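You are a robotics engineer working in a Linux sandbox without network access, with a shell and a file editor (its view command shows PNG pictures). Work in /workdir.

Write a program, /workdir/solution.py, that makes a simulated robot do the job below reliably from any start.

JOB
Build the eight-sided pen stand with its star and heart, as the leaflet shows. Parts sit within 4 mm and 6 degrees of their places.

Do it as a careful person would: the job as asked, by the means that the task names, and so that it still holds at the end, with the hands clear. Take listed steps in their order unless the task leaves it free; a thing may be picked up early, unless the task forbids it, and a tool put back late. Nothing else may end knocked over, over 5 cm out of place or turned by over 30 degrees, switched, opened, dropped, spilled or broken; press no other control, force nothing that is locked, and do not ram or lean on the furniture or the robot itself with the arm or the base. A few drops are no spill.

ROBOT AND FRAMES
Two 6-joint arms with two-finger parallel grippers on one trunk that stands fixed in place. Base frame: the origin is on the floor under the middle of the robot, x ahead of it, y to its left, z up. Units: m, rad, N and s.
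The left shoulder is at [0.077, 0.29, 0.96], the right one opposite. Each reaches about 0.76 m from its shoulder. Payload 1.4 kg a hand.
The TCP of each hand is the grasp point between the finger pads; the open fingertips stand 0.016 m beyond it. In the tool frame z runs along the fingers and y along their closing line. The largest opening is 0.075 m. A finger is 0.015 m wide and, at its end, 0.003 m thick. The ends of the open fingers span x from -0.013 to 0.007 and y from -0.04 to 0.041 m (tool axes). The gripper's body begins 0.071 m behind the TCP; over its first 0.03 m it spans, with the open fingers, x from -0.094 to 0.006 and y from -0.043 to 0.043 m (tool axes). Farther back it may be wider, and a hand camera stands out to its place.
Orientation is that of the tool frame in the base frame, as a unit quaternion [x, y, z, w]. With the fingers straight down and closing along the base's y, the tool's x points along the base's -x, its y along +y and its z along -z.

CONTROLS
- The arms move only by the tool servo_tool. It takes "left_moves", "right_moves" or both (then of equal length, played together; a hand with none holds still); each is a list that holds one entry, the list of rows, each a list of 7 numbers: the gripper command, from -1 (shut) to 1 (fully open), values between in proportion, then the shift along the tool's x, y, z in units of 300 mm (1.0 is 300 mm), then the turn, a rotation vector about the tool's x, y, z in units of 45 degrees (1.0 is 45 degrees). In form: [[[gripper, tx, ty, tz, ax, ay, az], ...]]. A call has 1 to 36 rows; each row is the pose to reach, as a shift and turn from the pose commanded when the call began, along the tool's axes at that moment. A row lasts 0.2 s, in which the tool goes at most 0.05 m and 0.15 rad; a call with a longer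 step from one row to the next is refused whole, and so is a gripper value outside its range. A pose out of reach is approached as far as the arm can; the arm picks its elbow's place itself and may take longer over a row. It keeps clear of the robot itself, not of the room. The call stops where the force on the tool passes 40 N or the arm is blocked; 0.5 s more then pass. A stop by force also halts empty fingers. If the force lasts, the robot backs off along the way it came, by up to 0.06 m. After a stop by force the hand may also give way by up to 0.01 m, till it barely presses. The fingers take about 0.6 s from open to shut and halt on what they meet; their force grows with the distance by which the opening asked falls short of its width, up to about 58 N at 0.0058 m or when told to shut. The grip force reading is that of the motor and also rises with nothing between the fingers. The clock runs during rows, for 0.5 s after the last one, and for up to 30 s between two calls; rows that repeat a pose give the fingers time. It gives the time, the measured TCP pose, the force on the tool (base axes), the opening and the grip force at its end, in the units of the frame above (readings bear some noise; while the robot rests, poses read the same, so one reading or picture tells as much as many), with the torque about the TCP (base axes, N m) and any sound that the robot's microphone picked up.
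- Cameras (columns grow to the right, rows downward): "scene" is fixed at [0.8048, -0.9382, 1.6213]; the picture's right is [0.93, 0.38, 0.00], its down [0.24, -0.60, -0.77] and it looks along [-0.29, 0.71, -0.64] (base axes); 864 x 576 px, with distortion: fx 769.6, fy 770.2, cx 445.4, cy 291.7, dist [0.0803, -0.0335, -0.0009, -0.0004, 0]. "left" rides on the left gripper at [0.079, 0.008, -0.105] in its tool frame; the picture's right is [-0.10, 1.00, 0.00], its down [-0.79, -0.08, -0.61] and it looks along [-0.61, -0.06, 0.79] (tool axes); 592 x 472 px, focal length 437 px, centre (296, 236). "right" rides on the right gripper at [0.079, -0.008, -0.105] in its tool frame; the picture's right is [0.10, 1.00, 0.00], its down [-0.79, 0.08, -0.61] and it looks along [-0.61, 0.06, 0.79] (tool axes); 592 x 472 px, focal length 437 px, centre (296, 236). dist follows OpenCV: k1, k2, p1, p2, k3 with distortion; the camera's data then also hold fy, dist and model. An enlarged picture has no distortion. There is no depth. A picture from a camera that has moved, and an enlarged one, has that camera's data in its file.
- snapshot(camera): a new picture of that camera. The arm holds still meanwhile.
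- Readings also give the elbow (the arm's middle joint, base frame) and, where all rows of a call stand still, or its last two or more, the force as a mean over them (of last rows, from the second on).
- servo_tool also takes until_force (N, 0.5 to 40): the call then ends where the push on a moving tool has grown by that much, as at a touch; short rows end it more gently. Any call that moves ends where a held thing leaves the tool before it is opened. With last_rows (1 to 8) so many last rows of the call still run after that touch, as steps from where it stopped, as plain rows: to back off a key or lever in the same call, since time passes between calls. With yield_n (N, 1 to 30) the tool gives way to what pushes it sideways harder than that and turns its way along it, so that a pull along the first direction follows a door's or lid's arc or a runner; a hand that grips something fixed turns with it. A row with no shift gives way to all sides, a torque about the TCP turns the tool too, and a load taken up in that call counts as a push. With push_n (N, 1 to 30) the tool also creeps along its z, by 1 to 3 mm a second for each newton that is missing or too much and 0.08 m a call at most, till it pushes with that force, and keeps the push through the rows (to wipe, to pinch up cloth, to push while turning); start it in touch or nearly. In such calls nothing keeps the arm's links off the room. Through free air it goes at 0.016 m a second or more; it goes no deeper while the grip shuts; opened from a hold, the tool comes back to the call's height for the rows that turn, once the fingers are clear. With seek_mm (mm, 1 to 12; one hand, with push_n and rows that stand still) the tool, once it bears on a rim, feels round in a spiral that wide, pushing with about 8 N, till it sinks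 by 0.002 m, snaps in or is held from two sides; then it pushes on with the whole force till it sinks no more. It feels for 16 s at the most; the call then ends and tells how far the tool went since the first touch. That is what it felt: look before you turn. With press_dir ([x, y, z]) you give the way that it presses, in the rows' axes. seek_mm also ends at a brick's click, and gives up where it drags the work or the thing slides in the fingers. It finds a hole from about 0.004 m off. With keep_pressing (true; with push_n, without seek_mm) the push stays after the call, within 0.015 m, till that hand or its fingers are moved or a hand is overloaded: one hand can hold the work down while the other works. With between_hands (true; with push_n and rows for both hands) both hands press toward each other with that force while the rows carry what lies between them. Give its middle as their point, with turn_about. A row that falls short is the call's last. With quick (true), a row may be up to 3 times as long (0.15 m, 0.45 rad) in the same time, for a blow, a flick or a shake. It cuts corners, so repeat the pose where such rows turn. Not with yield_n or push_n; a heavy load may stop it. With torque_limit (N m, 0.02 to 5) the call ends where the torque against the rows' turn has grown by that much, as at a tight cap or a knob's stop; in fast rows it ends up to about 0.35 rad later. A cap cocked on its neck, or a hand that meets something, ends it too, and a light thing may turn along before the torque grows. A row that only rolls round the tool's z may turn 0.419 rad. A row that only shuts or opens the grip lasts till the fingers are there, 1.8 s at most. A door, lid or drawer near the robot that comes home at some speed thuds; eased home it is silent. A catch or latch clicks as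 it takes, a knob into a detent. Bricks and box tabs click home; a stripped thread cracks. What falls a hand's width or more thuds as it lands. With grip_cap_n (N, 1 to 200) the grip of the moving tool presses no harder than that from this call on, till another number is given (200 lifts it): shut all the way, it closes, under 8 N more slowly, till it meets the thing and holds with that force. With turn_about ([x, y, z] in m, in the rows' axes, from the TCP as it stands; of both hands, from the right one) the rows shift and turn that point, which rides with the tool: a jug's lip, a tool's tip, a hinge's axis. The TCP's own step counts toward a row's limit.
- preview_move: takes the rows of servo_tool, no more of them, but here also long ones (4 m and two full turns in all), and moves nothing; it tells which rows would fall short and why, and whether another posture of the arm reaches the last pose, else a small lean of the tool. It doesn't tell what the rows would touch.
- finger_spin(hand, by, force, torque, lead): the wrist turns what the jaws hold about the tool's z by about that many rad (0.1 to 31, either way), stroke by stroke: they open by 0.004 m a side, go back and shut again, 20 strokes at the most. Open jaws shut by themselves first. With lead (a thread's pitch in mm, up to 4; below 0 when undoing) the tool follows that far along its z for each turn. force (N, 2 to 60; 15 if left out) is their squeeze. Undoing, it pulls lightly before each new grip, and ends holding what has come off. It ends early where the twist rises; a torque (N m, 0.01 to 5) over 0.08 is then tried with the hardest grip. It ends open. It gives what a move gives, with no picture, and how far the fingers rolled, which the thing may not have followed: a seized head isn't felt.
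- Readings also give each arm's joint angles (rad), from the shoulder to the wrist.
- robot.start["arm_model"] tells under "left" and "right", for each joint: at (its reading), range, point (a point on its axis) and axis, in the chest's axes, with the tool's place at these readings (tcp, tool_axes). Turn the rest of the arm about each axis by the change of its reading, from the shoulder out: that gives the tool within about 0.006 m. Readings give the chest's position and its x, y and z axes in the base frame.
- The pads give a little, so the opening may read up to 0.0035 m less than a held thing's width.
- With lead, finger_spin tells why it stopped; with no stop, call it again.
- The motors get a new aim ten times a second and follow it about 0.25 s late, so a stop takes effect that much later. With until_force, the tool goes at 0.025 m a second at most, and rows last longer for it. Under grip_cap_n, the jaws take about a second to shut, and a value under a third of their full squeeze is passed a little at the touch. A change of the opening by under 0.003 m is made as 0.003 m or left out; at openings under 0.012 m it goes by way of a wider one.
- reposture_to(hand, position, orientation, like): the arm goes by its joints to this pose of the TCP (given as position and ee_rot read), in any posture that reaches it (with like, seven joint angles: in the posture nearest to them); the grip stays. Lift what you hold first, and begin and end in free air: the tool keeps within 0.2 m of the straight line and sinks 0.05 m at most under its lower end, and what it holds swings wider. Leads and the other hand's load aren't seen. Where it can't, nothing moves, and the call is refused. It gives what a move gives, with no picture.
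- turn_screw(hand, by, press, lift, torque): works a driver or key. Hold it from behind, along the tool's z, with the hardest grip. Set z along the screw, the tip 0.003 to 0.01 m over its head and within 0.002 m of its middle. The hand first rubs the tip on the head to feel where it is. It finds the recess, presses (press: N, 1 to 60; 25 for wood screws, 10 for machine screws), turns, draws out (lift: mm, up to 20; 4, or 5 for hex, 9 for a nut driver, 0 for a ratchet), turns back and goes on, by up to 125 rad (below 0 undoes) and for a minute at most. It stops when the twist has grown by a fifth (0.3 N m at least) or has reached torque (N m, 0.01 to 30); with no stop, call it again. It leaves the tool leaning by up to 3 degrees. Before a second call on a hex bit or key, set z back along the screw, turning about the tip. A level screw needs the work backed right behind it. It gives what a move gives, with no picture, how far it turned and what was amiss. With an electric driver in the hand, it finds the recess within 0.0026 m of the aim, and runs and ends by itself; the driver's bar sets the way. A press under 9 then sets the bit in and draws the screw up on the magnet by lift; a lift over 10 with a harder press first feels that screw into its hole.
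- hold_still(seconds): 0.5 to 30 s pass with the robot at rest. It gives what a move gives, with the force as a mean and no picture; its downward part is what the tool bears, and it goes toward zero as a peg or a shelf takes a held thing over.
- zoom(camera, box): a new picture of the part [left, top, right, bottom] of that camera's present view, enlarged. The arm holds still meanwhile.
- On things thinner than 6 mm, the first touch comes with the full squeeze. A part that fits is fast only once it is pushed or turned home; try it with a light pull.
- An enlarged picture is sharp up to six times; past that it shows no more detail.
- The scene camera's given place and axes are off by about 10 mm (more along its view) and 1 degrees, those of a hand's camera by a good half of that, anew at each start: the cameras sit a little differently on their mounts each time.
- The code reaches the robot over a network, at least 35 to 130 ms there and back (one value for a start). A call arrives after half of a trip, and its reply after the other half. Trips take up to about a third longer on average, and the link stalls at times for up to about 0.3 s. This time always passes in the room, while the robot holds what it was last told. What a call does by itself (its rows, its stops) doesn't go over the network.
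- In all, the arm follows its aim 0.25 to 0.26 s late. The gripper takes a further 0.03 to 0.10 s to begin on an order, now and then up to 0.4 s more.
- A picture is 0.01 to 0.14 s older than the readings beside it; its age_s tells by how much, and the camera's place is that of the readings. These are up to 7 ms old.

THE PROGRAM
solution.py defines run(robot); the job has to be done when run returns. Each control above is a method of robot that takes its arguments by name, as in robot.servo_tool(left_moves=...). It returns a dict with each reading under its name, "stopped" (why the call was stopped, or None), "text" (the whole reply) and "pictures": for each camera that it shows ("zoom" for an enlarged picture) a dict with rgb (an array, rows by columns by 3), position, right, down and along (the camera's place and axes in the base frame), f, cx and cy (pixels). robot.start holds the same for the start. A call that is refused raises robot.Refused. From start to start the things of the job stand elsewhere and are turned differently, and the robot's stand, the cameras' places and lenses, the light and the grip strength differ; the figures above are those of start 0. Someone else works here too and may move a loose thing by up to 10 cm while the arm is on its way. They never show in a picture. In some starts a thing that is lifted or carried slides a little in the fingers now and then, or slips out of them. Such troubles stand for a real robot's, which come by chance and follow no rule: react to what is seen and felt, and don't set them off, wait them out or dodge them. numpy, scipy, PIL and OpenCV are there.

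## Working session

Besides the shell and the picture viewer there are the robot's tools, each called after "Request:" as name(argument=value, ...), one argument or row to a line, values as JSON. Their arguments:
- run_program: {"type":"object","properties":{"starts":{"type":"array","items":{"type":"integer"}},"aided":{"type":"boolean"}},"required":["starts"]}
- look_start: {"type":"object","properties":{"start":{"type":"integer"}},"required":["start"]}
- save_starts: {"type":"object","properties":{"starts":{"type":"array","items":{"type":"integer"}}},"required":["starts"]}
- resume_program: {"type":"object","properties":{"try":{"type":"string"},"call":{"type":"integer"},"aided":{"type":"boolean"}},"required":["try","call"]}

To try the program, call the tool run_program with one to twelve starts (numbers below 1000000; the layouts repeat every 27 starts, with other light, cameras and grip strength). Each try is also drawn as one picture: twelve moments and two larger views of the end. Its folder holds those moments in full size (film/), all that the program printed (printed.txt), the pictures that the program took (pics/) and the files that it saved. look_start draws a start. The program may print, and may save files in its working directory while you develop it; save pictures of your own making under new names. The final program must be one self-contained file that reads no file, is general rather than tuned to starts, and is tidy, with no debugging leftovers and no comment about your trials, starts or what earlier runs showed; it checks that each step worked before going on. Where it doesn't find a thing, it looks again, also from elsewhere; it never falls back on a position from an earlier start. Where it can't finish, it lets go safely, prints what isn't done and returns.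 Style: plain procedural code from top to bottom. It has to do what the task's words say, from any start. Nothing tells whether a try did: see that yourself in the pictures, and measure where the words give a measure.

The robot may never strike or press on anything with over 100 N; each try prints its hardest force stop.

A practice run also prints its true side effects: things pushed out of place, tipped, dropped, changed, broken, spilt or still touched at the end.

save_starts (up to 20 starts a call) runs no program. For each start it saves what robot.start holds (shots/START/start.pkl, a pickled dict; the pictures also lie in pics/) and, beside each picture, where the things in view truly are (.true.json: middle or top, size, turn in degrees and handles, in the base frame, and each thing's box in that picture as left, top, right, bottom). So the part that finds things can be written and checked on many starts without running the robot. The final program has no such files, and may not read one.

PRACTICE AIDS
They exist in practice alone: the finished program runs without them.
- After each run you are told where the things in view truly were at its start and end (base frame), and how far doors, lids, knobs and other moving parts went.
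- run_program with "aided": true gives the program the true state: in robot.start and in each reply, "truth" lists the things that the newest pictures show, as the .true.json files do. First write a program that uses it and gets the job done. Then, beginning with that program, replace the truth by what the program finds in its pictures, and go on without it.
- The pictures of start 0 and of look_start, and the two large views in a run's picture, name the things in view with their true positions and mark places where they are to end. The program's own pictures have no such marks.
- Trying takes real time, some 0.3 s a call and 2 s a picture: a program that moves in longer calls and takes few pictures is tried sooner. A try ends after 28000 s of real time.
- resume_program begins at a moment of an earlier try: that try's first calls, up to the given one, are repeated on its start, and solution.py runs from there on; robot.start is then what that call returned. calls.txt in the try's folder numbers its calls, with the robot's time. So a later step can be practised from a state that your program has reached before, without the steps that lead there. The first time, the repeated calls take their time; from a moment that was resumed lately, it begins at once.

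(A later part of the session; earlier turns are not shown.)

```bash
cd /workdir && cat src/d_arm.py src/e_robot.py src/f_space.py src/g_look.py
```

```text
# ---------------------------------------------------------------- the arms' geometry and its errors

SIDE = dict(right=1, left=-1)
JOINT_LOW = np.array([-2.583, -1.536, 0.035, -1.536, 0.035, -2.059])
JOINT_HIGH = np.array([3.019, 2.059, 3.054, 1.536, 3.107, 2.059])
UPPER_ARM, FOREARM, FOREARM_SET, WRIST_LINK = 0.264, 0.245, 0.06, 0.074
TCP_FROM_WRIST = np.array([0.044, 0, 0.1663])
# An arm's errors: six joint offsets, the shift and turn of its camera, the shift and turn of its foot.
ERROR_SPREAD = np.r_[[0.04] * 6, [0.006] * 3, [0.01] * 3, [0.015] * 3, [0.004] * 3]


def shoulder(hand):
    return np.array([0.06, -0.3 * SIDE[hand], 0.96])


def about(axis, angle, position=(0, 0, 0)):
    result = np.eye(4)
    i, j = (axis + 1) % 3, (axis + 2) % 3
    result[i, i] = result[j, j] = np.cos(angle)
    result[j, i], result[i, j] = np.sin(angle), -np.sin(angle)
    result[:3, 3] = position
    return result


def forward(hand, q):
    side = SIDE[hand]
    return (about(2, side * q[0], shoulder(hand)) @ about(1, q[1], (0.02, 0, 0)) @ about(1, q[2], (0, 0, UPPER_ARM))
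            @ about(1, q[3], (-FOREARM_SET, 0, FOREARM)) @ about(0, side * (q[4] - np.pi / 2), (0, 0, WRIST_LINK))
            @ about(2, side * q[5]) @ pose(TCP_FROM_WRIST))


def backward(hand, frame):
    """The joint angles for a tool pose, and how much farther the elbow could stretch."""
    side = SIDE[hand]
    wrist = frame[:3, 3] - frame[:3, :3] @ TCP_FROM_WRIST - shoulder(hand)
    bearing = np.arctan2(wrist[1], wrist[0])
    axes = (about(2, -bearing) @ frame)[:3, :3]
    pitch = np.arctan2(axes[0, 2], axes[2, 2]) % (2 * np.pi)
    out = np.hypot(*wrist[:2]) - 0.02 - WRIST_LINK * np.sin(pitch)
    high = wrist[2] - WRIST_LINK * np.cos(pitch)
    lower, kink = np.hypot(FOREARM, FOREARM_SET), np.arctan2(FOREARM_SET, FOREARM)
    bend = np.arccos(np.clip((out ** 2 + high ** 2 - UPPER_ARM ** 2 - lower ** 2) / (2 * UPPER_ARM * lower), -1, 1))
    lift = np.arctan2(out, high) - np.arctan2(lower * np.sin(bend), UPPER_ARM + lower * np.cos(bend))
    q = [side * bearing, lift, bend + kink, pitch - lift - bend - kink,
         np.pi / 2 + side * np.arcsin(np.clip(-axes[1, 2], -1, 1)), side * np.arctan2(axes[1, 0], axes[1, 1])]
    return np.array(q), UPPER_ARM + lower - np.hypot(out, high)


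def foot_of(errors):
    return pose(errors[12:15], rot(errors[15:18]))


def true_tool(hand, q, errors):
    return foot_of(errors) @ forward(hand, q + errors[:6])


def true_mount(mount, errors):
    return mount @ pose(errors[6:9], rot(errors[9:12]))


# ---------------------------------------------------------------- moving the arms

job = SimpleNamespace()
SHAKE = np.array([0.012, 0.03, -0.03, 0.025, 0.012, 0.012])
LAG = np.array([0.0045, 0.019, 0.014, 0.017, 0.0075, 0.005])
FULL_OPENING = 0.075


class Stuck(Exception):
    """A step cannot be finished."""


def call(control, **arguments):
    reply = getattr(job.robot, control)(**arguments)
    if "left_position" in reply:
        job.reading = reply
    return reply


def read_tool(hand):
    return pose(job.reading[hand + "_position"], Rotation.from_quat(job.reading[hand + "_ee_rot"]).as_matrix())


def joints(hand):
    return backward(hand, read_tool(hand))[0]


def tool_at(hand, q):
    return true_tool(hand, q, job.arms[hand].errors)


def tool(hand):
    return tool_at(hand, joints(hand))


def opening(hand):
    return job.reading[hand + "_width"]


def joints_for(hand, frame):
    """The joint readings at which the tool truly has this pose, and the margin (m) by which it is in reach."""
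    errors = job.arms[hand].errors
    q, slack = backward(hand, inv(foot_of(errors)) @ frame)
    q = q - errors[:6]
    wrist = np.hypot(*(carry(frame, -TCP_FROM_WRIST) - shoulder(hand))[:2])
    stretch = backward(hand, forward(hand, q))[1] if q[2] > 0.3 else -0.01
    return q, min(slack, stretch, 0.1 * np.minimum(q - JOINT_LOW, JOINT_HIGH - q).min(), wrist - 0.17)


def hand_pose(point, heading, tilt):
    """The TCP at a point; the fingers, leaning by tilt from straight down, point along the heading and close across it."""
    return pose(point) @ turn(z=heading) @ turn(y=-tilt) @ np.diag([-1.0, 1, -1, 1])


def bearing(hand, point):
    return np.arctan2(*(point - shoulder(hand))[1::-1])


def send(hand, commands, **options):
    """Sends joint angles as rows. Gives the reason of a stop, or None."""
    arm = job.arms[hand]
    while len(commands):
        steps = [inv(forward(hand, arm.sent)) @ forward(hand, q) for q in commands[:36]]
        count = next((k for k, step in enumerate(steps) if np.linalg.norm(rotvec(step)) > 2.6), len(steps))
        rows = [[float(x) for x in (arm.grip, *step[:3, 3] / 0.3, *rotvec(step) / (45 * DEG))] for step in steps[:count]]
        reply = call("servo_tool", **{hand + "_moves": [rows]}, **options)
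        arm.sent, commands = commands[count - 1], commands[count:]
        if reply["stopped"] or "out of reach" in reply["text"]:
            arm.aim = arm.sent = joints(hand)
            return reply["stopped"] or "out of reach"
    return None


def play(hand, path, **options):
    """Moves along joint angles, each joint led by what its friction holds back."""
    arm = job.arms[hand]
    lead, commands = arm.sent - arm.sag - arm.aim, []
    for q in path:
        lead = np.clip(lead + np.clip(4 * (q - arm.aim), -0.6 * LAG, 0.6 * LAG), -LAG, LAG)
        commands.append(q + lead + arm.sag)
        arm.aim = q
    return send(hand, commands, **options)


def eased(count):
    return (1 - np.cos(np.pi * np.arange(1, count + 1) / count)) / 2


def gap_between(first, second):
    return np.linalg.norm((second - first)[:3, 3]), np.linalg.norm(rotvec(inv(first) @ second))


def between(first, second, part):
    return pose(first[:3, 3] + part * (second - first)[:3, 3], first[:3, :3] @ rot(part * rotvec(inv(first) @ second)))


def paced(hand, curve, pace):
    """Joint angles along a curve (from 0 to 1), eased, with at most pace (m) or 3 * pace (rad) a row."""
    frames = [forward(hand, curve(part)) for part in np.linspace(0, 1, 21)]
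    fastest = max(max(far, turned / 3) for far, turned in map(gap_between, frames, frames[1:])) * 20
    return [curve(part) for part in eased(max(2, int(np.ceil(fastest * np.pi / 2 / pace))))]


def straight(hand, start, goal, pace):
    first = tool_at(hand, start)
    return paced(hand, lambda part: joints_for(hand, between(first, goal, part))[0], pace)


def glide(hand, goal, pace=0.015, **options):
    return play(hand, straight(hand, job.arms[hand].aim, goal, pace), **options)


def shaken(q, strength=1.0, count=18):
    """Commands that wiggle ever less about a posture, so that the joints' friction doesn't hold them off it."""
    return [q + SHAKE * strength * (-1) ** k * (1 - k / count) for k in range(count + 1)]


def settle(hand, goal, within_mm=1.5, tries=3):
    """Brings the tool to a nearby pose in spite of the friction."""
    arm = job.arms[hand]
    wanted = joints_for(hand, goal)[0]
    for attempt in range(tries):
        stopped = send(hand, [q + arm.sag for q in straight(hand, arm.aim, goal, 0.012) + shaken(wanted)])
        arm.aim = joints(hand)
        if stopped:
            return stopped
        far, turned = gap_between(tool(hand), goal)
        arm.sag = np.clip(arm.sag + 0.4 * (wanted - arm.aim), -0.04, 0.04)
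        if max(far, 0.1 * turned) < within_mm * MM:
            break
    return None


def grip(hand, width, force=200, rows=4):
    """Sets the fingers' opening and the most that they squeeze. Gives the opening that they reach."""
    arm = job.arms[hand]
    arm.grip = float(np.clip(2 * width / FULL_OPENING - 1, -1, 1))
    send(hand, [arm.sent] * rows, grip_cap_n=force)
    return opening(hand)


# ---------------------------------------------------------------- keeping clear of things

HULLS = dict(
    base=[prism(box(-104, 52, -52, 52), 0, 13, 0), prism(box(-94, -62, -42, 42), 0, 29, 0),
          prism(circle(45.5, 8), 0, 29, 0), prism(circle(26, 8), 0, 41, 0)],
    holder=SHAPES["holder"], liner=[prism(circle(29, 12), 0, 72, 0)], rim=[prism(circle(43.3, 8), 0, 18, 0)],
    star=[prism(box(-5, 5, -2, 2), 0, 90, 0), prism(box(-26, 26, -2.5, 2.5), 88, 137, 0)],
    heart=[prism(box(-5, 5, -2, 2), 0, 45, 0), prism(box(-20, 20, -2.5, 2.5), 42, 77, 0)],
    **{kind: [prism(box(-10, 10, -2, 2), 0, 114, 0)] for kind in ("plain", "green", "stave")})
BLADE = [(15.5, -6), (8, -13), (0, -21), (-10, -31), (-20, -42), (-33, -60), (-44, -97)]


def hand_points(width):
    """Points on the fingers, the gripper's body, the wrist and the camera, in the tool's axes."""
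    points = [(x, side * (width / MM / 2 + thick), z) for z, edge in BLADE for side in (-1, 1)
              for x in np.linspace(edge, 5.5, int(2 - edge / 16)) for thick in (0, 3 + 0.33 * (15.5 - z))]
    points += [(x, y, z) for x in np.linspace(-97, 7, 6) for y in np.linspace(-43, 43, 5) for z in (-56, -85)]
    points += [(x, y, z) for x, y in circle(29, 8, (-44, 0)) for z in (-110, -135, -160, -190)]
    points += [(x, 0, -124) for x in (0, 20, 40, 60)]
    points += [(81 + x, y, -123 + z) for x, z in ((15, 0), (0, 15), (-15, 0), (0, -15)) for y in (-18, 0, 18)]
    return np.array(points) * MM


def hull_points(things):
    return np.vstack([carry(frame, hull["points"][::4]) for kind, frame in things for hull in HULLS[kind]])


def gaps_to(points, things):
    """How far each point is at least from the things."""
    gaps = np.full(len(points), 0.2)
    for kind, frame in things:
        for hull in HULLS[kind]:
            near = np.flatnonzero(np.linalg.norm(points - carry(frame, hull["middle"]), axis=1) < hull["radius"] + 0.05)
            planes = hull["planes"] @ inv(frame)
            gaps[near] = np.minimum(gaps[near], (points[near] @ planes[:, :3].T + planes[:, 3]).max(1))
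    return gaps


def other_hand(hand):
    return "left" if hand == "right" else "right"


def things_of(names):
    return [(job.kinds[name], job.poses[name]) for name in names]


def standing(*but):
    """The names of the things whose place is known, apart from those in a hand."""
    return [name for name in job.poses if name not in but and all(name != arm.load for arm in job.arms.values())]


def loaded_points(hand, width):
    arm = job.arms[hand]
    load = [hull_points([(job.kinds[arm.load], arm.hold)])] if arm.load else []
    return np.vstack([hand_points(width)] + load)


def clearances(hand, frames, width, but=()):
    """For each tool pose, the least gap from the hand and its load to the things, the table and the other hand."""
    own = loaded_points(hand, width)
    points = np.vstack([carry(frame, own) for frame in frames])
    other = other_hand(hand)
    neighbour = cKDTree(carry(tool(other), loaded_points(other, opening(other))))
    gaps = np.minimum(gaps_to(points, things_of(standing(*but))), points[:, 2] - TABLE)
    gaps = np.minimum(gaps, neighbour.query(points, distance_upper_bound=0.08)[0] - 0.025)
    return gaps.reshape(len(frames), -1).min(1)


def raised(hand, frame, height, back):
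    """The pose lifted, and drawn toward the shoulder by back or by as much more as its reach asks."""
    inward = -turn(z=bearing(hand, frame[:3, 3]))[:3, 0]
    choices = [pose(height * UP + inward * (back + more)) @ frame for more in np.arange(0, 0.2, 0.01)]
    return next((choice for choice in choices if joints_for(hand, choice)[1] > 0.003), frame)


def travel(hand, goal, pace=0.04):
    """Goes to a pose in free air, over or round what is in the way."""
    arm = job.arms[hand]
    start, width = tool_at(hand, arm.aim), opening(hand)
    if joints_for(hand, goal)[1] < 0:
        raise Stuck(f"the {hand} hand cannot reach a pose that it needs")
    needed = min(0.02, clearances(hand, [start, goal], width).min() - 2 * MM)
    routes = []
    for level, back in [(0, 0)] + [(level, back) for back in (0, 0.06, 0.14) for level in (0.86, 0.9, 0.94, 0.98, 1.02)]:
        ends = [raised(hand, end, max(level - end[2, 3], 0), back) for end in (start, goal)]
        first, last = (joints_for(hand, end)[0] for end in ends)
        route = paced(hand, lambda part: first + part * (last - first), pace)
        if level:
            route = straight(hand, arm.aim, ends[0], 0.6 * pace) + route + straight(hand, last, goal, 0.6 * pace)
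        else:
            route = paced(hand, lambda part: arm.aim + part * (joints_for(hand, goal)[0] - arm.aim), pace)
        fine = [q for a, b in zip([arm.aim] + route, route) for q in ((a + b) / 2, b)]
        routes.append((clearances(hand, [tool_at(hand, q) for q in fine], width).min(), route))
        if routes[-1][0] >= needed:
            break
    gap, route = max(routes, key=lambda entry: entry[0])
    if gap < min(needed, 4 * MM):
        raise Stuck(f"the {hand} hand finds no free way")
    return play(hand, route)


# ---------------------------------------------------------------- looking, and learning the arms' errors

FINGERTIPS = np.array([(4.5, -39.5, 16), (4.5, 40.5, 16)]) * MM
CLEAR_RAY = np.array([-np.sin(21 * DEG), 0, np.cos(21 * DEG)])
LEVEL = [0.02, 0.02, 1.5 * MM, 0.2 * DEG, 0.2 * DEG, 10 * DEG]
KEY_COLOUR = dict(holder=WOOD, base=MAGENTA, rim=MAGENTA, liner=PINK)
PERIOD = dict(holder=2 * np.pi, base=2 * np.pi, rim=45 * DEG, liner=1 * DEG)


def camera_pose(camera):
    if camera == "scene":
        return job.scene_camera
    arm = job.arms[camera]
    return tool(camera) @ true_mount(arm.mount, arm.errors)


def look(camera, points=None, margin=0.0):
    """A view of these points with a margin (m) round them, or of all that the camera sees."""
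    whole = dict(job.lenses[camera], camera=camera_pose(camera))
    low, high = np.zeros(2), whole["size"].astype(float)
    if points is not None:
        pixels = np.clip(project(whole, points), low, high)
        pad = 6 + margin * whole["f"] / np.linalg.norm(np.mean(points, 0) - whole["camera"][:3, 3])
        half = high * np.clip(((np.ptp(pixels, axis=0) + 2 * pad) / high).max(), 1 / 6, 1) / 2
        middle = np.clip((pixels.min(0) + pixels.max(0)) / 2, half, high - half)
        low, high = middle - half, middle + half
    reply = call("zoom", camera=camera, box=[int(round(x)) for x in (*low, *high)])
    return dict(make_view(reply["pictures"]["zoom"], whole["white"]), camera=camera_pose(camera))


def view_pose(hand, target, heading, tilt, distance):
    """A tool pose from which the hand's camera sees the target clear of the fingers."""
    frame = hand_pose(target, heading, tilt)
    return frame @ pose(-job.arms[hand].mount[:3, 3] - distance * CLEAR_RAY)


def calibrate(hand):
    """Fits the arm's errors to where its camera was seen to be, and to where it sees its own fingertips."""
    arm = job.arms[hand]

    def misfits(errors):
        mount = true_mount(arm.mount, errors)
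        found = [errors / ERROR_SPREAD]
        for q, camera, point in arm.sightings:
            slip = true_tool(hand, q, errors) @ mount @ inv(camera)
            found += [(carry(slip, point) - point) / MM, rotvec(slip) / (0.4 * DEG)]
        if arm.tips is not None:
            seen = carry(inv(mount), FINGERTIPS)
            found.append((seen[:, :2] / seen[:, 2:] - arm.tips).ravel() / 0.002)
        return np.concatenate(found)

    arm.errors = least_squares(misfits, arm.errors, x_scale=ERROR_SPREAD, loss="soft_l1", f_scale=2.0, max_nfev=8).x


def find_fingertips(hand, view):
    """Where the open fingers end in the hand's own picture, as directions; None if they don't stand out."""
    own = dict(view, camera=true_mount(job.arms[hand].mount, job.arms[hand].errors))
    _, patches = cv2.connectedComponents((view["classes"] == DARK).astype(np.uint8))
    tips = []
    for tip in FINGERTIPS:
        column, row = project(own, tip + (-10 * MM, 0.2 * tip[1], -40 * MM)).astype(int)
        rows, columns = np.nonzero((patches == patches[row, column]) & (patches > 0))
        near = np.abs(columns - project(own, tip)[0]) < 50
        if not near.any():
            return None
        top = near & (rows <= rows[near].min() + 1)
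        tips.append((columns[top].mean(), rows[near].min()))
        if np.ptp(columns[top]) > 12 or np.linalg.norm(tips[-1] - project(own, tip)) > 60:
            return None
    return (np.array(tips) - view["centre"]) / view["f"]


def sight(hand, view, names, doubt):
    """Learns from a hand's view of things whose places are known. Gives whether they matched."""
    things = things_of(names)
    if aim_camera(view, things, things_of(standing(*names)), doubt) < 0.4:
        return False
    points = points_of(things)
    point = points[within(view, project(view, points))].mean(0)
    arm = job.arms[hand]
    arm.sightings = arm.sightings[:6] + arm.sightings[6:][-12:] + [(joints(hand), view["camera"], point)]
    calibrate(hand)
    return True


def learn_arm(hand, names):
    """Views the things from several sides to learn the arm's errors."""
    arm = job.arms[hand]
    target = np.mean([job.poses[name][:3, 3] for name in names[:2]], 0) + 0.04 * UP
    tips = []
    for swing, tilt, distance in ((0, 10, 0.33), (50, 15, 0.33), (25, 30, 0.36), (-25, 25, 0.36), (-55, 5, 0.33), (0, 25, 0.31)):
        goals = [view_pose(hand, target, bearing(hand, target) + swing * DEG, (tilt + more) * DEG, distance) for more in (0, 10, -10, 20, -20)]
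        goals = [goal for goal in goals if joints_for(hand, goal)[1] > 0.01 and clearances(hand, [goal], FULL_OPENING)[0] > 0.045]
        if not goals:
            continue
        travel(hand, goals[0])
        view = look(hand)
        tips += [found for found in [find_fingertips(hand, view)] if found is not None]
        arm.tips = np.median(tips, 0) if tips else None
        sight(hand, view, names, 0.03 if arm.sightings else 0.06)
    if len(arm.sightings) < 3 or arm.tips is None:
        raise Stuck(f"the {hand} camera does not make out the parts")


def refit(camera, names, doubt, spread=LEVEL, margin=0.01):
    """Measures things that stand on a level near their last known place. Gives their motion and how well they match."""
    things, others = things_of(names), things_of(standing(*names))
    view = look(camera, points_of(things), doubt + margin)
    step = slide_level(view, things, others, doubt)[0] if doubt > 4 * MM else np.eye(4)
    motion, share = fit([view], moved(step, things), others, reaches_for(min(doubt, 0.015)), spread)
    return motion @ step, share


def displace(names, motion):
    for name in names:
        job.poses[name] = motion @ job.poses[name]


def find(names):
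    """Finds the first thing, and those that stand in it, in the scene camera: near their last place, else anywhere."""
    kind = job.kinds[names[0]]
    before = {name: job.poses[name] for name in names}
    if names[0] in job.seen:
        motion, share = refit("scene", names, 0.025)
        if share > 0.55:
            displace(names, motion)
            return True
    guesses = search(look("scene"), things_of(names), things_of([name for name in standing(*names) if name in job.seen]),
                     KEY_COLOUR[kind], PERIOD[kind])
    for guess in guesses[:3]:
        displace(names, guess)
        motion, share = refit("scene", names, 0.015, [0.02, 0.02, 0.01, 1 * DEG, 1 * DEG, 10 * DEG] if kind == "holder" else LEVEL)
        if share > 0.5:
            displace(names, motion)
            job.seen.update(names)
            return True
        job.poses.update(before)
    return False
```

```bash
cd /workdir && cat src/g_room.py src/h_start.py src/i_handle.py dev/harness.py dev/zc.py dev/build.py dev/lib.py
```

```text
# ---------------------------------------------------------------- the free part of the table

CELL = 4 * MM
MAP_CORNER, MAP_SIZE = np.array([0.0, -0.7]), (275, 300)


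def map_table(view, things):
    """For each cell of the table's level, how far it lies from all that is neither bare table nor one of the things."""
    cells = MAP_CORNER + CELL * np.moveaxis(np.indices(MAP_SIZE), 0, -1)
    pixels = project(view, np.dstack([cells, np.full(MAP_SIZE, TABLE)])).astype(np.float32)
    shade = cv2.GaussianBlur(np.log(view["rgb"] + 0.05), (0, 0), 1.0)
    change = np.sqrt(sum(cv2.Sobel(shade, -1, *way, scale=1 / 8) ** 2 for way in ((1, 0), (0, 1)))).max(2)
    border = cv2.dilate(((change > 0.02) | (view["classes"] != OTHER)).astype(np.uint8), np.ones((3, 3)))
    plain = (cv2.remap(border, pixels[..., 0], pixels[..., 1], cv2.INTER_NEAREST) == 0) & within(view, pixels)
    _, patches = cv2.connectedComponents(cv2.morphologyEx(plain.astype(np.uint8), cv2.MORPH_OPEN, np.ones((3, 3))), connectivity=4)
    covered = (trace(view, pixels.reshape(-1, 2), things)[2] >= 0).reshape(MAP_SIZE).astype(np.uint8)
    spanned = np.zeros(MAP_SIZE, np.uint8)
    cv2.fillConvexPoly(spanned, cv2.convexHull(((hull_points(things)[:, :2] - MAP_CORNER) / CELL).astype(np.int32)[:, ::-1].copy()), 1)
    bare = np.isin(patches, patches[(spanned > 0) & (patches > 0)])
    free = cv2.morphologyEx((bare | (covered > 0) | (spanned > 0)).astype(np.uint8), cv2.MORPH_CLOSE, np.ones((7, 7)))
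    return cv2.distanceTransform(free, cv2.DIST_L2, 5) * CELL


def room_at(points):
    cells = np.clip(np.rint((np.asarray(points)[..., :2] - MAP_CORNER) / CELL).astype(int), 0, np.array(MAP_SIZE) - 1)
    return job.room[cells[..., 0], cells[..., 1]]


# ---------------------------------------------------------------- getting ready

STAVES = [f"stave {k}" for k in range(8)]


def begin(robot):
    job.robot, job.reading = robot, robot.start
    job.arms, job.lenses, job.poses, job.kinds, job.stands_in, job.seen = {}, {}, {}, {}, {}, set()
    for camera, picture in robot.start["pictures"].items():
        white = white_of(picture["rgb"])
        view = make_view(picture, white)
        job.lenses[camera] = dict(white=white, f=view["f"], centre=view["centre"], size=view["size"])
        if camera == "scene":
            job.scene_camera = view["camera"]
        else:
            job.arms[camera] = SimpleNamespace(
                aim=joints(camera), sent=joints(camera), grip=1.0, sag=np.zeros(6), errors=np.zeros(len(ERROR_SPREAD)), load=None, hold=None,
                mount=inv(read_tool(camera)) @ view["camera"], sightings=[], tips=None)


def park(hand):
    heading = -25 * DEG if hand == "left" else 0.0
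    travel(hand, hand_pose(shoulder(hand) + 0.22 * turn(z=heading)[:3, 0] + 0.03 * UP, heading, 0.0))


def level_scene_camera(names):
    """Corrects the scene camera so that the holder stands level on the table."""
    seen = job.poses["holder"]
    level = pose((*seen[:2, 3], TABLE)) @ turn(z=yaw_of(seen))
    job.scene_camera = level @ inv(seen) @ job.scene_camera
    displace(names, level @ inv(seen))


def survey():
    names = ["holder", "star", "heart"] + STAVES
    for name, (kind, frame) in zip(names, full_holder(shift(z=TABLE))):
        job.kinds[name], job.poses[name] = kind, frame
    job.stands_in.update({name: "holder" for name in names[1:]})
    if not find(names):
        raise Stuck("the holder is not to be seen")
    level_scene_camera(names)
    view = look("scene", points_of(things_of(names)), 0.01)
    aim_camera(view, things_of(names), [], 0.015)
    job.scene_camera = view["camera"]
    greenness = [np.mean(classes_at(view, project(view, carry(job.poses[name], np.outer(np.arange(70, 110, 4) * MM, UP)))) == GREEN)
                 for name in STAVES]
    for rank, k in enumerate(np.argsort(greenness)):
        job.kinds[STAVES[k]] = "plain" if rank < 4 else "green"
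    for name in ("liner", "base", "rim"):
        job.kinds[name], job.poses[name] = name, shift(z=TABLE)
        if not find([name]):
            raise Stuck(f"the {name} is not to be seen")


# ---------------------------------------------------------------- taking hold and measuring what is held

PAD = np.array([-4.5, 0, 5.5]) * MM
FREE = [0.015, 0.015, 0.015, 6 * DEG, 6 * DEG, 6 * DEG]


def pad_pose(point, heading, tilt):
    """As hand_pose, with the middle of the finger pads at the point."""
    return hand_pose(point, heading, tilt) @ pose(-PAD)


def lifted(frame, height):
    return shift(z=height) @ frame


def group_of(name):
    """A thing and what stands in it."""
    return [name] + [other for other in standing() if job.stands_in.get(other) == name]


def take(hand, name):
    arm = job.arms[hand]
    arm.load, arm.hold = name, inv(tool(hand)) @ job.poses[name]
    job.stands_in.pop(name, None)


def load_pose(hand):
    return tool(hand) @ job.arms[hand].hold


def tool_for(hand, frame):
    """The tool pose that gives the load this pose."""
    return frame @ inv(job.arms[hand].hold)


def stand_views(cameras, points, doubt, others):
    """Views of the base and these points, each matched to the base. The scene camera tells if the base has moved."""
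    views = []
    for camera in cameras:
        base = things_of(["base"])
        ring = carry(job.poses["base"], np.c_[circle(0.055, 8), np.full(8, 0.02)])
        view = look(camera, np.vstack([ring, points]), doubt + 4 * MM)
        if camera == "scene":
            motion, share = fit([view], base, others, reaches_for(doubt), LEVEL)
            if share > 0.35:
                displace(group_of("base"), motion)
        else:
            share = aim_camera(view, base, others, max(doubt, 8 * MM))
        if share > 0.35:
            views.append(view)
    return views


def measure_load(hand, cameras, doubt):
    """Measures where the load is beside the base. Gives how well it matched."""
    arm = job.arms[hand]
    load = [(job.kinds[arm.load], load_pose(hand))]
    views = stand_views(cameras, points_of(load), doubt, things_of(standing("base")) + load)
    spread = [doubt] * 3 + [doubt / 0.06] * 3
    motion, share = fit(views, load, things_of(standing()), reaches_for(2.5 * doubt), spread)
    job.last_views = views
    if share > 0.3:
        job.poses[arm.load] = motion @ load[0][1]
        arm.hold = inv(tool(hand)) @ job.poses[arm.load]
    return share


def watch(hand, target, heading, distance=0.31):
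    """Puts a hand where its camera sees the target, looking about along the heading."""
    choices = [(abs(swing) + 1.5 * abs(tilt - 30), view_pose(hand, target, heading + swing * DEG, tilt * DEG, distance))
               for swing in range(-60, 61, 10) for tilt in (10, 20, 30, 40)]
    for _, goal in sorted(choices, key=lambda entry: entry[0]):
        if joints_for(hand, goal)[1] > 0.01 and clearances(hand, [goal], FULL_OPENING)[0] > 0.03:
            return travel(hand, goal)
    raise Stuck(f"the {hand} camera has no place to look from")


# ======== dev harness
import pickle, time, sys, traceback
np.set_printoptions(precision=2,suppress=True,linewidth=200)
DEV=SimpleNamespace(calls=0,log=[],n=0,t0=time.time())
_call=call
def call(control,**a):
    r=_call(control,**a); DEV.calls+=1; DEV.last=r
    if r.get('stopped'): print('  #%d STOP %s'%(DEV.calls,r['stopped'][:110]))
    elif 'out of reach' in r.get('text',''): print('  #%d OUT OF REACH'%DEV.calls)
    return r
def say(*a): print('#%d'%DEV.calls,*a)
def pstr(F): return '(%.1f %.1f %.1f | %.1f %.1f %.1f)'%(*(F[:3,3]*1000),*(rotvec(F)/DEG))
def overlay(view,things,others=[],s=1,reach=2):
    im=np.clip(view['rgb'][...,::-1]*170,0,255).astype(np.uint8)
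    if s!=1: im=cv2.resize(im,None,fx=s,fy=s,interpolation=cv2.INTER_CUBIC)
    if not things: return im
    o=outline_of(view,things,others)
    if len(o[0])==0: return im
    f,w=find_edges(view,o,reach)
    for u,ww in zip(project(view,o[0]),w):
        cv2.circle(im,tuple((((u+0.5)*s-0.5)*16).astype(int)),14,(0,255,0) if ww>0.1 else (255,0,0),-1,cv2.LINE_AA,4)
    return im
def show(tag,view,things=[],others=[]):
    DEV.n+=1; cv2.imwrite('v%04d_%d_%s.jpg'%(DEV.calls,DEV.n,tag),overlay(view,things,others))
def checkpoint(tag):
    d={k:v for k,v in vars(job).items() if k not in('robot','reading','last_views')}
    pickle.dump(d,open('ck_%d_%s.pkl'%(DEV.calls,tag),'wb')); say('checkpoint',tag,'%.0fs real'%(time.time()-DEV.t0))
def restore(robot,path):
    vars(job).update(pickle.load(open(path,'rb'))); job.robot=robot; job.reading=robot.start
    for a in job.arms.values(): a.sent=getattr(a,'sent',a.aim)
    DEV.calls=int(path.split('ck_')[-1].split('_')[0])
    if 'left_position' not in job.reading: call('hold_still',seconds=0.5)
KIND={'pen stand base':'base','card liner':'liner','eight-sided rim':'rim','card star':'star','card heart':'heart','plain stave':'plain','green stave':'green','stave holder':'holder'}
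def showload(hand,tag):
    a=job.arms[hand]
    for v in job.last_views: show(tag,v,[(job.kinds[a.load],job.poses[a.load])]+things_of(['base']),things_of(standing('base')))
def force(hand): return np.array(job.reading[hand+'_ft_force'])
_send=send
def send(hand,path,**o):
    r=_send(hand,path,**o)
    DEV.log.append(dict(n=DEV.calls,hand=hand,aim=job.arms[hand].aim.copy(),sent=job.arms[hand].sent.copy(),q=joints(hand),qr=np.array(job.reading[hand+'_joint angles']),F=np.array(job.reading[hand+'_ft_force']),T=np.array(job.reading[hand+'_torque']),tool=read_tool(hand),stop=r))
    return r
def savelog(): pickle.dump(DEV.log,open('log.pkl','wb'))
def alike(frame,reference,period): return frame@turn(z=round(wrap(yaw_of(reference)-yaw_of(frame))/period)*period)
def pocket(k): return job.poses['base']@turn(z=k*45*DEG)@shift(32.05*MM,0,12.7*MM)@turn(z=90*DEG)
def go(h,*spots,n=4):
    path=[];a=tool_at(h,job.arms[h].aim)
    for b in spots: path+=[joints_for(h,between(a,b,(i+1)/n))[0] for i in range(n)]; a=b
    return play(h,path)
def seen(name,cams,P,tag):
    th=things_of([name]); vs=stand_views(cams,points_of(th),0.004,things_of(standing('base')))
    m,s=fit(vs,th,things_of(standing(name)),reaches_for(0.02),[.001,.001,.002,.1,.05,.05]); displace([name],m)
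    say(tag,'%.2f'%s,pstr(inv(P())@job.poses[name]))
    for v in vs: show(tag,v,things_of([name,'base']),things_of(standing(name,'base')))
import sys,glob
parts=[open(f).read() for f in sorted(glob.glob('/workdir/src/[a-y]_*.py'))]
if len(sys.argv)>1:
    parts+=[open('/workdir/dev/harness.py').read()]+[open(f).read() for f in sys.argv[1:]]
open('/workdir/solution.py','w').write(''.join(parts))
compile(''.join(parts),'solution.py','exec')
import sys,pickle,json,glob,time
sys.path.insert(0,'/workdir/dev')
for _f in sorted(glob.glob('/workdir/src/[a-y]_*.py')): exec(compile(open(_f).read(),_f,'exec'))
from mont import montage
np.set_printoptions(precision=4,suppress=True,linewidth=200)
def overlay(view,things,others=[],s=1,reach=2):
    im=np.clip(view['rgb'][...,::-1]*170,0,255).astype(np.uint8)
    im=cv2.resize(im,None,fx=s,fy=s,interpolation=cv2.INTER_CUBIC)
    o=outline_of(view,things,others)
    if len(o[0])==0: return im
    f,w=find_edges(view,o,reach)
    for u,ww in zip(project(view,o[0]),w):
        cv2.circle(im,tuple((((u+0.5)*s-0.5)*16).astype(int)),16,(0,255,0) if ww>0.1 else (255,0,0),-1,cv2.LINE_AA,4)
    return im
PAL=np.array([(160,160,160),(30,30,30),(200,0,200),(180,130,255),(0,0,255),(30,90,170),(170,220,240),(0,255,255),(0,180,0)],np.uint8)
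def classim(view): return PAL[view['classes']]
def truth_of(s): return json.load(open(glob.glob(f'/workdir/shots/{s}/pics/*scene.true.json')[0]))['things']
def true_things(tr):
    out=[]
    for t in tr:
        k={'pen stand base':'base','card liner':'liner','eight-sided rim':'rim','card star':'star','card heart':'heart','plain stave':'plain','green stave':'green','stave holder':'holder'}.get(t['name'])
        if not k: continue
        F=pose(t['centre'])@turn(z=t['yaw']*DEG)@turn(x=-t['tilt']*DEG)@shift(0.026 if k=='base' else 0,0,-t['size'][2]/2)
        out.append((k,F))
    return out
```

```bash
cd /workdir && ls . tries* 2>/dev/null | head -80; cat dev/z1.py; ls tmp | head -60; cat shots/3/pics/*scene.true.json | head -c 2500
```

```text
.:
dev
pics
runs
shots
solution.py
src
start0
tmp
def run(robot):
    restore(robot,'/workdir/runs/015_start12/ck_83_one.pkl')
    name='stave 1'; H=job.poses['holder']; job.poses[name]=pocket(0)@shift(z=0.0013)
    park('left'); h='right'; park(h)
    for ang,mv in ((-90,0.005),(-45,0),(-45,0),(45,0)):
        B=job.poses['base']; S=job.poses[name]; p=carry(S,[0,0,0.105]); b=bearing(h,p)
        hd=yaw_of(alike(S,turn(z=b-ang/2*DEG),90*DEG)); edge=abs(np.sin(hd-yaw_of(S)))>.5
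        G=pad_pose(p,hd,35*DEG); w=0.0195 if edge else 0.004
        M=lambda t:pose(B[:3,3]+t*mv*H[:3,0])@turn(z=t*ang*DEG)@pose(-B[:3,3])
        say('== edge',edge,'off',wrap(hd-b)/DEG,'reach',joints_for(h,G)[1],joints_for(h,M(1)@G)[1])
        grip(h,w+0.02); travel(h,lifted(G,0.035)); settle(h,lifted(G,0.03),1.5,2); go(h,G,n=6); say('at',pstr(inv(G)@tool(h)))
        say('width',grip(h,0,200,4)); hold=inv(tool(h))@B; G=tool(h); job.arms[h].aim=joints(h)
        play(h,paced(h,lambda t:joints_for(h,lifted(M(t)@G,0.002))[0],0.012))
        say('turned',pstr(inv(M(1)@B)@tool(h)@hold),force(h))
        displace(group_of('base'),M(1)); m,s=refit('scene',['base'],0.015); displace(group_of('base'),m); say('base %.2f'%s,pstr(inv(M(1)@B)@job.poses['base']))
        show('turned',look('scene',points_of(things_of(group_of('base'))),0.02),things_of(group_of('base')))
        G=job.poses['base']@inv(hold); go(h,G); say('relaxed',pstr(inv(G)@tool(h)),force(h))
        grip(h,w+0.014); say('open',pstr(inv(G)@tool(h))); go(h,lifted(G,0.035),n=6); park(h)
        m,s=refit('scene',['base'],0.004); displace(group_of('base'),m); say('base %.2f'%s,pstr(inv(M(1)@B)@job.poses['base']))
        seen(name,['scene'],lambda:pocket(0),'stave')
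a.png
b.png
cal12.pkl
col.py
err12.pkl
g.pkl
leaflet.png
m.png
rect.py
t1.py
t2.py
t3.py
t4.py
t5.py
t6.py
{"time_s": 0.0, "things": [{"name": "pen stand base", "centre": [0.534, -0.014, 0.76], "size": [0.156, 0.104, 0.041], "yaw": 27.0, "tilt": 0, "foot_top_z": [0.74, 0.781], "box": [453, 301, 560, 364]}, {"name": "card liner", "centre": [0.685, -0.081, 0.776], "size": [0.056, 0.056, 0.072], "yaw": 29.0, "tilt": 0, "foot_top_z": [0.74, 0.812], "box": [569, 343, 612, 404]}, {"name": "eight-sided rim", "centre": [0.618, -0.198, 0.749], "size": [0.08, 0.08, 0.018], "yaw": 109.0, "tilt": 0, "foot_top_z": [0.74, 0.758], "box": [495, 408, 554, 461]}, {"name": "card star", "centre": [0.459, 0.18, 0.814], "size": [0.051, 0.005, 0.137], "yaw": -44.0, "tilt": 3, "foot_top_z": [0.746, 0.883], "box": [491, 187, 508, 246]}, {"name": "card heart", "centre": [0.501, 0.137, 0.784], "size": [0.039, 0.005, 0.077], "yaw": -44.0, "tilt": 3, "foot_top_z": [0.746, 0.823], "box": [506, 231, 521, 266]}, {"name": "plain stave", "centre": [0.33, 0.042, 0.803], "size": [0.02, 0.004, 0.114], "yaw": -44.0, "tilt": 3, "foot_top_z": [0.746, 0.86], "box": [395, 228, 402, 281]}, {"name": "green stave", "centre": [0.362, 0.075, 0.803], "size": [0.02, 0.004, 0.114], "yaw": -44.0, "tilt": 3, "foot_top_z": [0.746, 0.86], "box": [420, 220, 428, 273]}, {"name": "plain stave", "centre": [0.401, 0.038, 0.803], "size": [0.02, 0.004, 0.114], "yaw": -44.0, "tilt": 3, "foot_top_z": [0.746, 0.86], "box": [433, 239, 442, 292]}, {"name": "green stave", "centre": [0.369, 0.005, 0.803], "size": [0.02, 0.004, 0.114], "yaw": -44.0, "tilt": 3, "foot_top_z": [0.746, 0.86], "box": [409, 247, 415, 301]}, {"name": "plain stave", "centre": [0.432, 0.071, 0.803], "size": [0.02, 0.004, 0.114], "yaw": -44.0, "tilt": 3, "foot_top_z":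 [0.746, 0.86], "box": [458, 231, 467, 284]}, {"name": "green stave", "centre": [0.394, 0.109, 0.803], "size": [0.02, 0.004, 0.114], "yaw": -44.0, "tilt": 3, "foot_top_z": [0.746, 0.86], "box": [444, 213, 453, 265]}, {"name": "plain stave", "centre": [0.426, 0.142, 0.803], "size": [0.02, 0.004, 0.114], "yaw": -44.0, "tilt": 3, "foot_top_z": [0.746, 0.86], "box": [467, 206, 477, 258]}, {"name": "green stave", "centre": [0.464, 0.104, 0.803], "size": [0.02, 0.004, 0.114], "yaw": -44.0, "tilt": 3, "foot_top_z": [0.746, 0.86], "box": [481, 223, 492, 275]}, {"name": "stave holder", "centre": [0.411, 0.088, 0.75], "size": [0.104, 0.224, 0.02], "yaw": -44.0, "tilt": 0, "foot_top_z": [0.74, 0.76], "box": [383, 237, 525, 318]}, {"name": "pen stand leaflet", "centre": [0.739, 0.132, 0.873], "size": [0.
```

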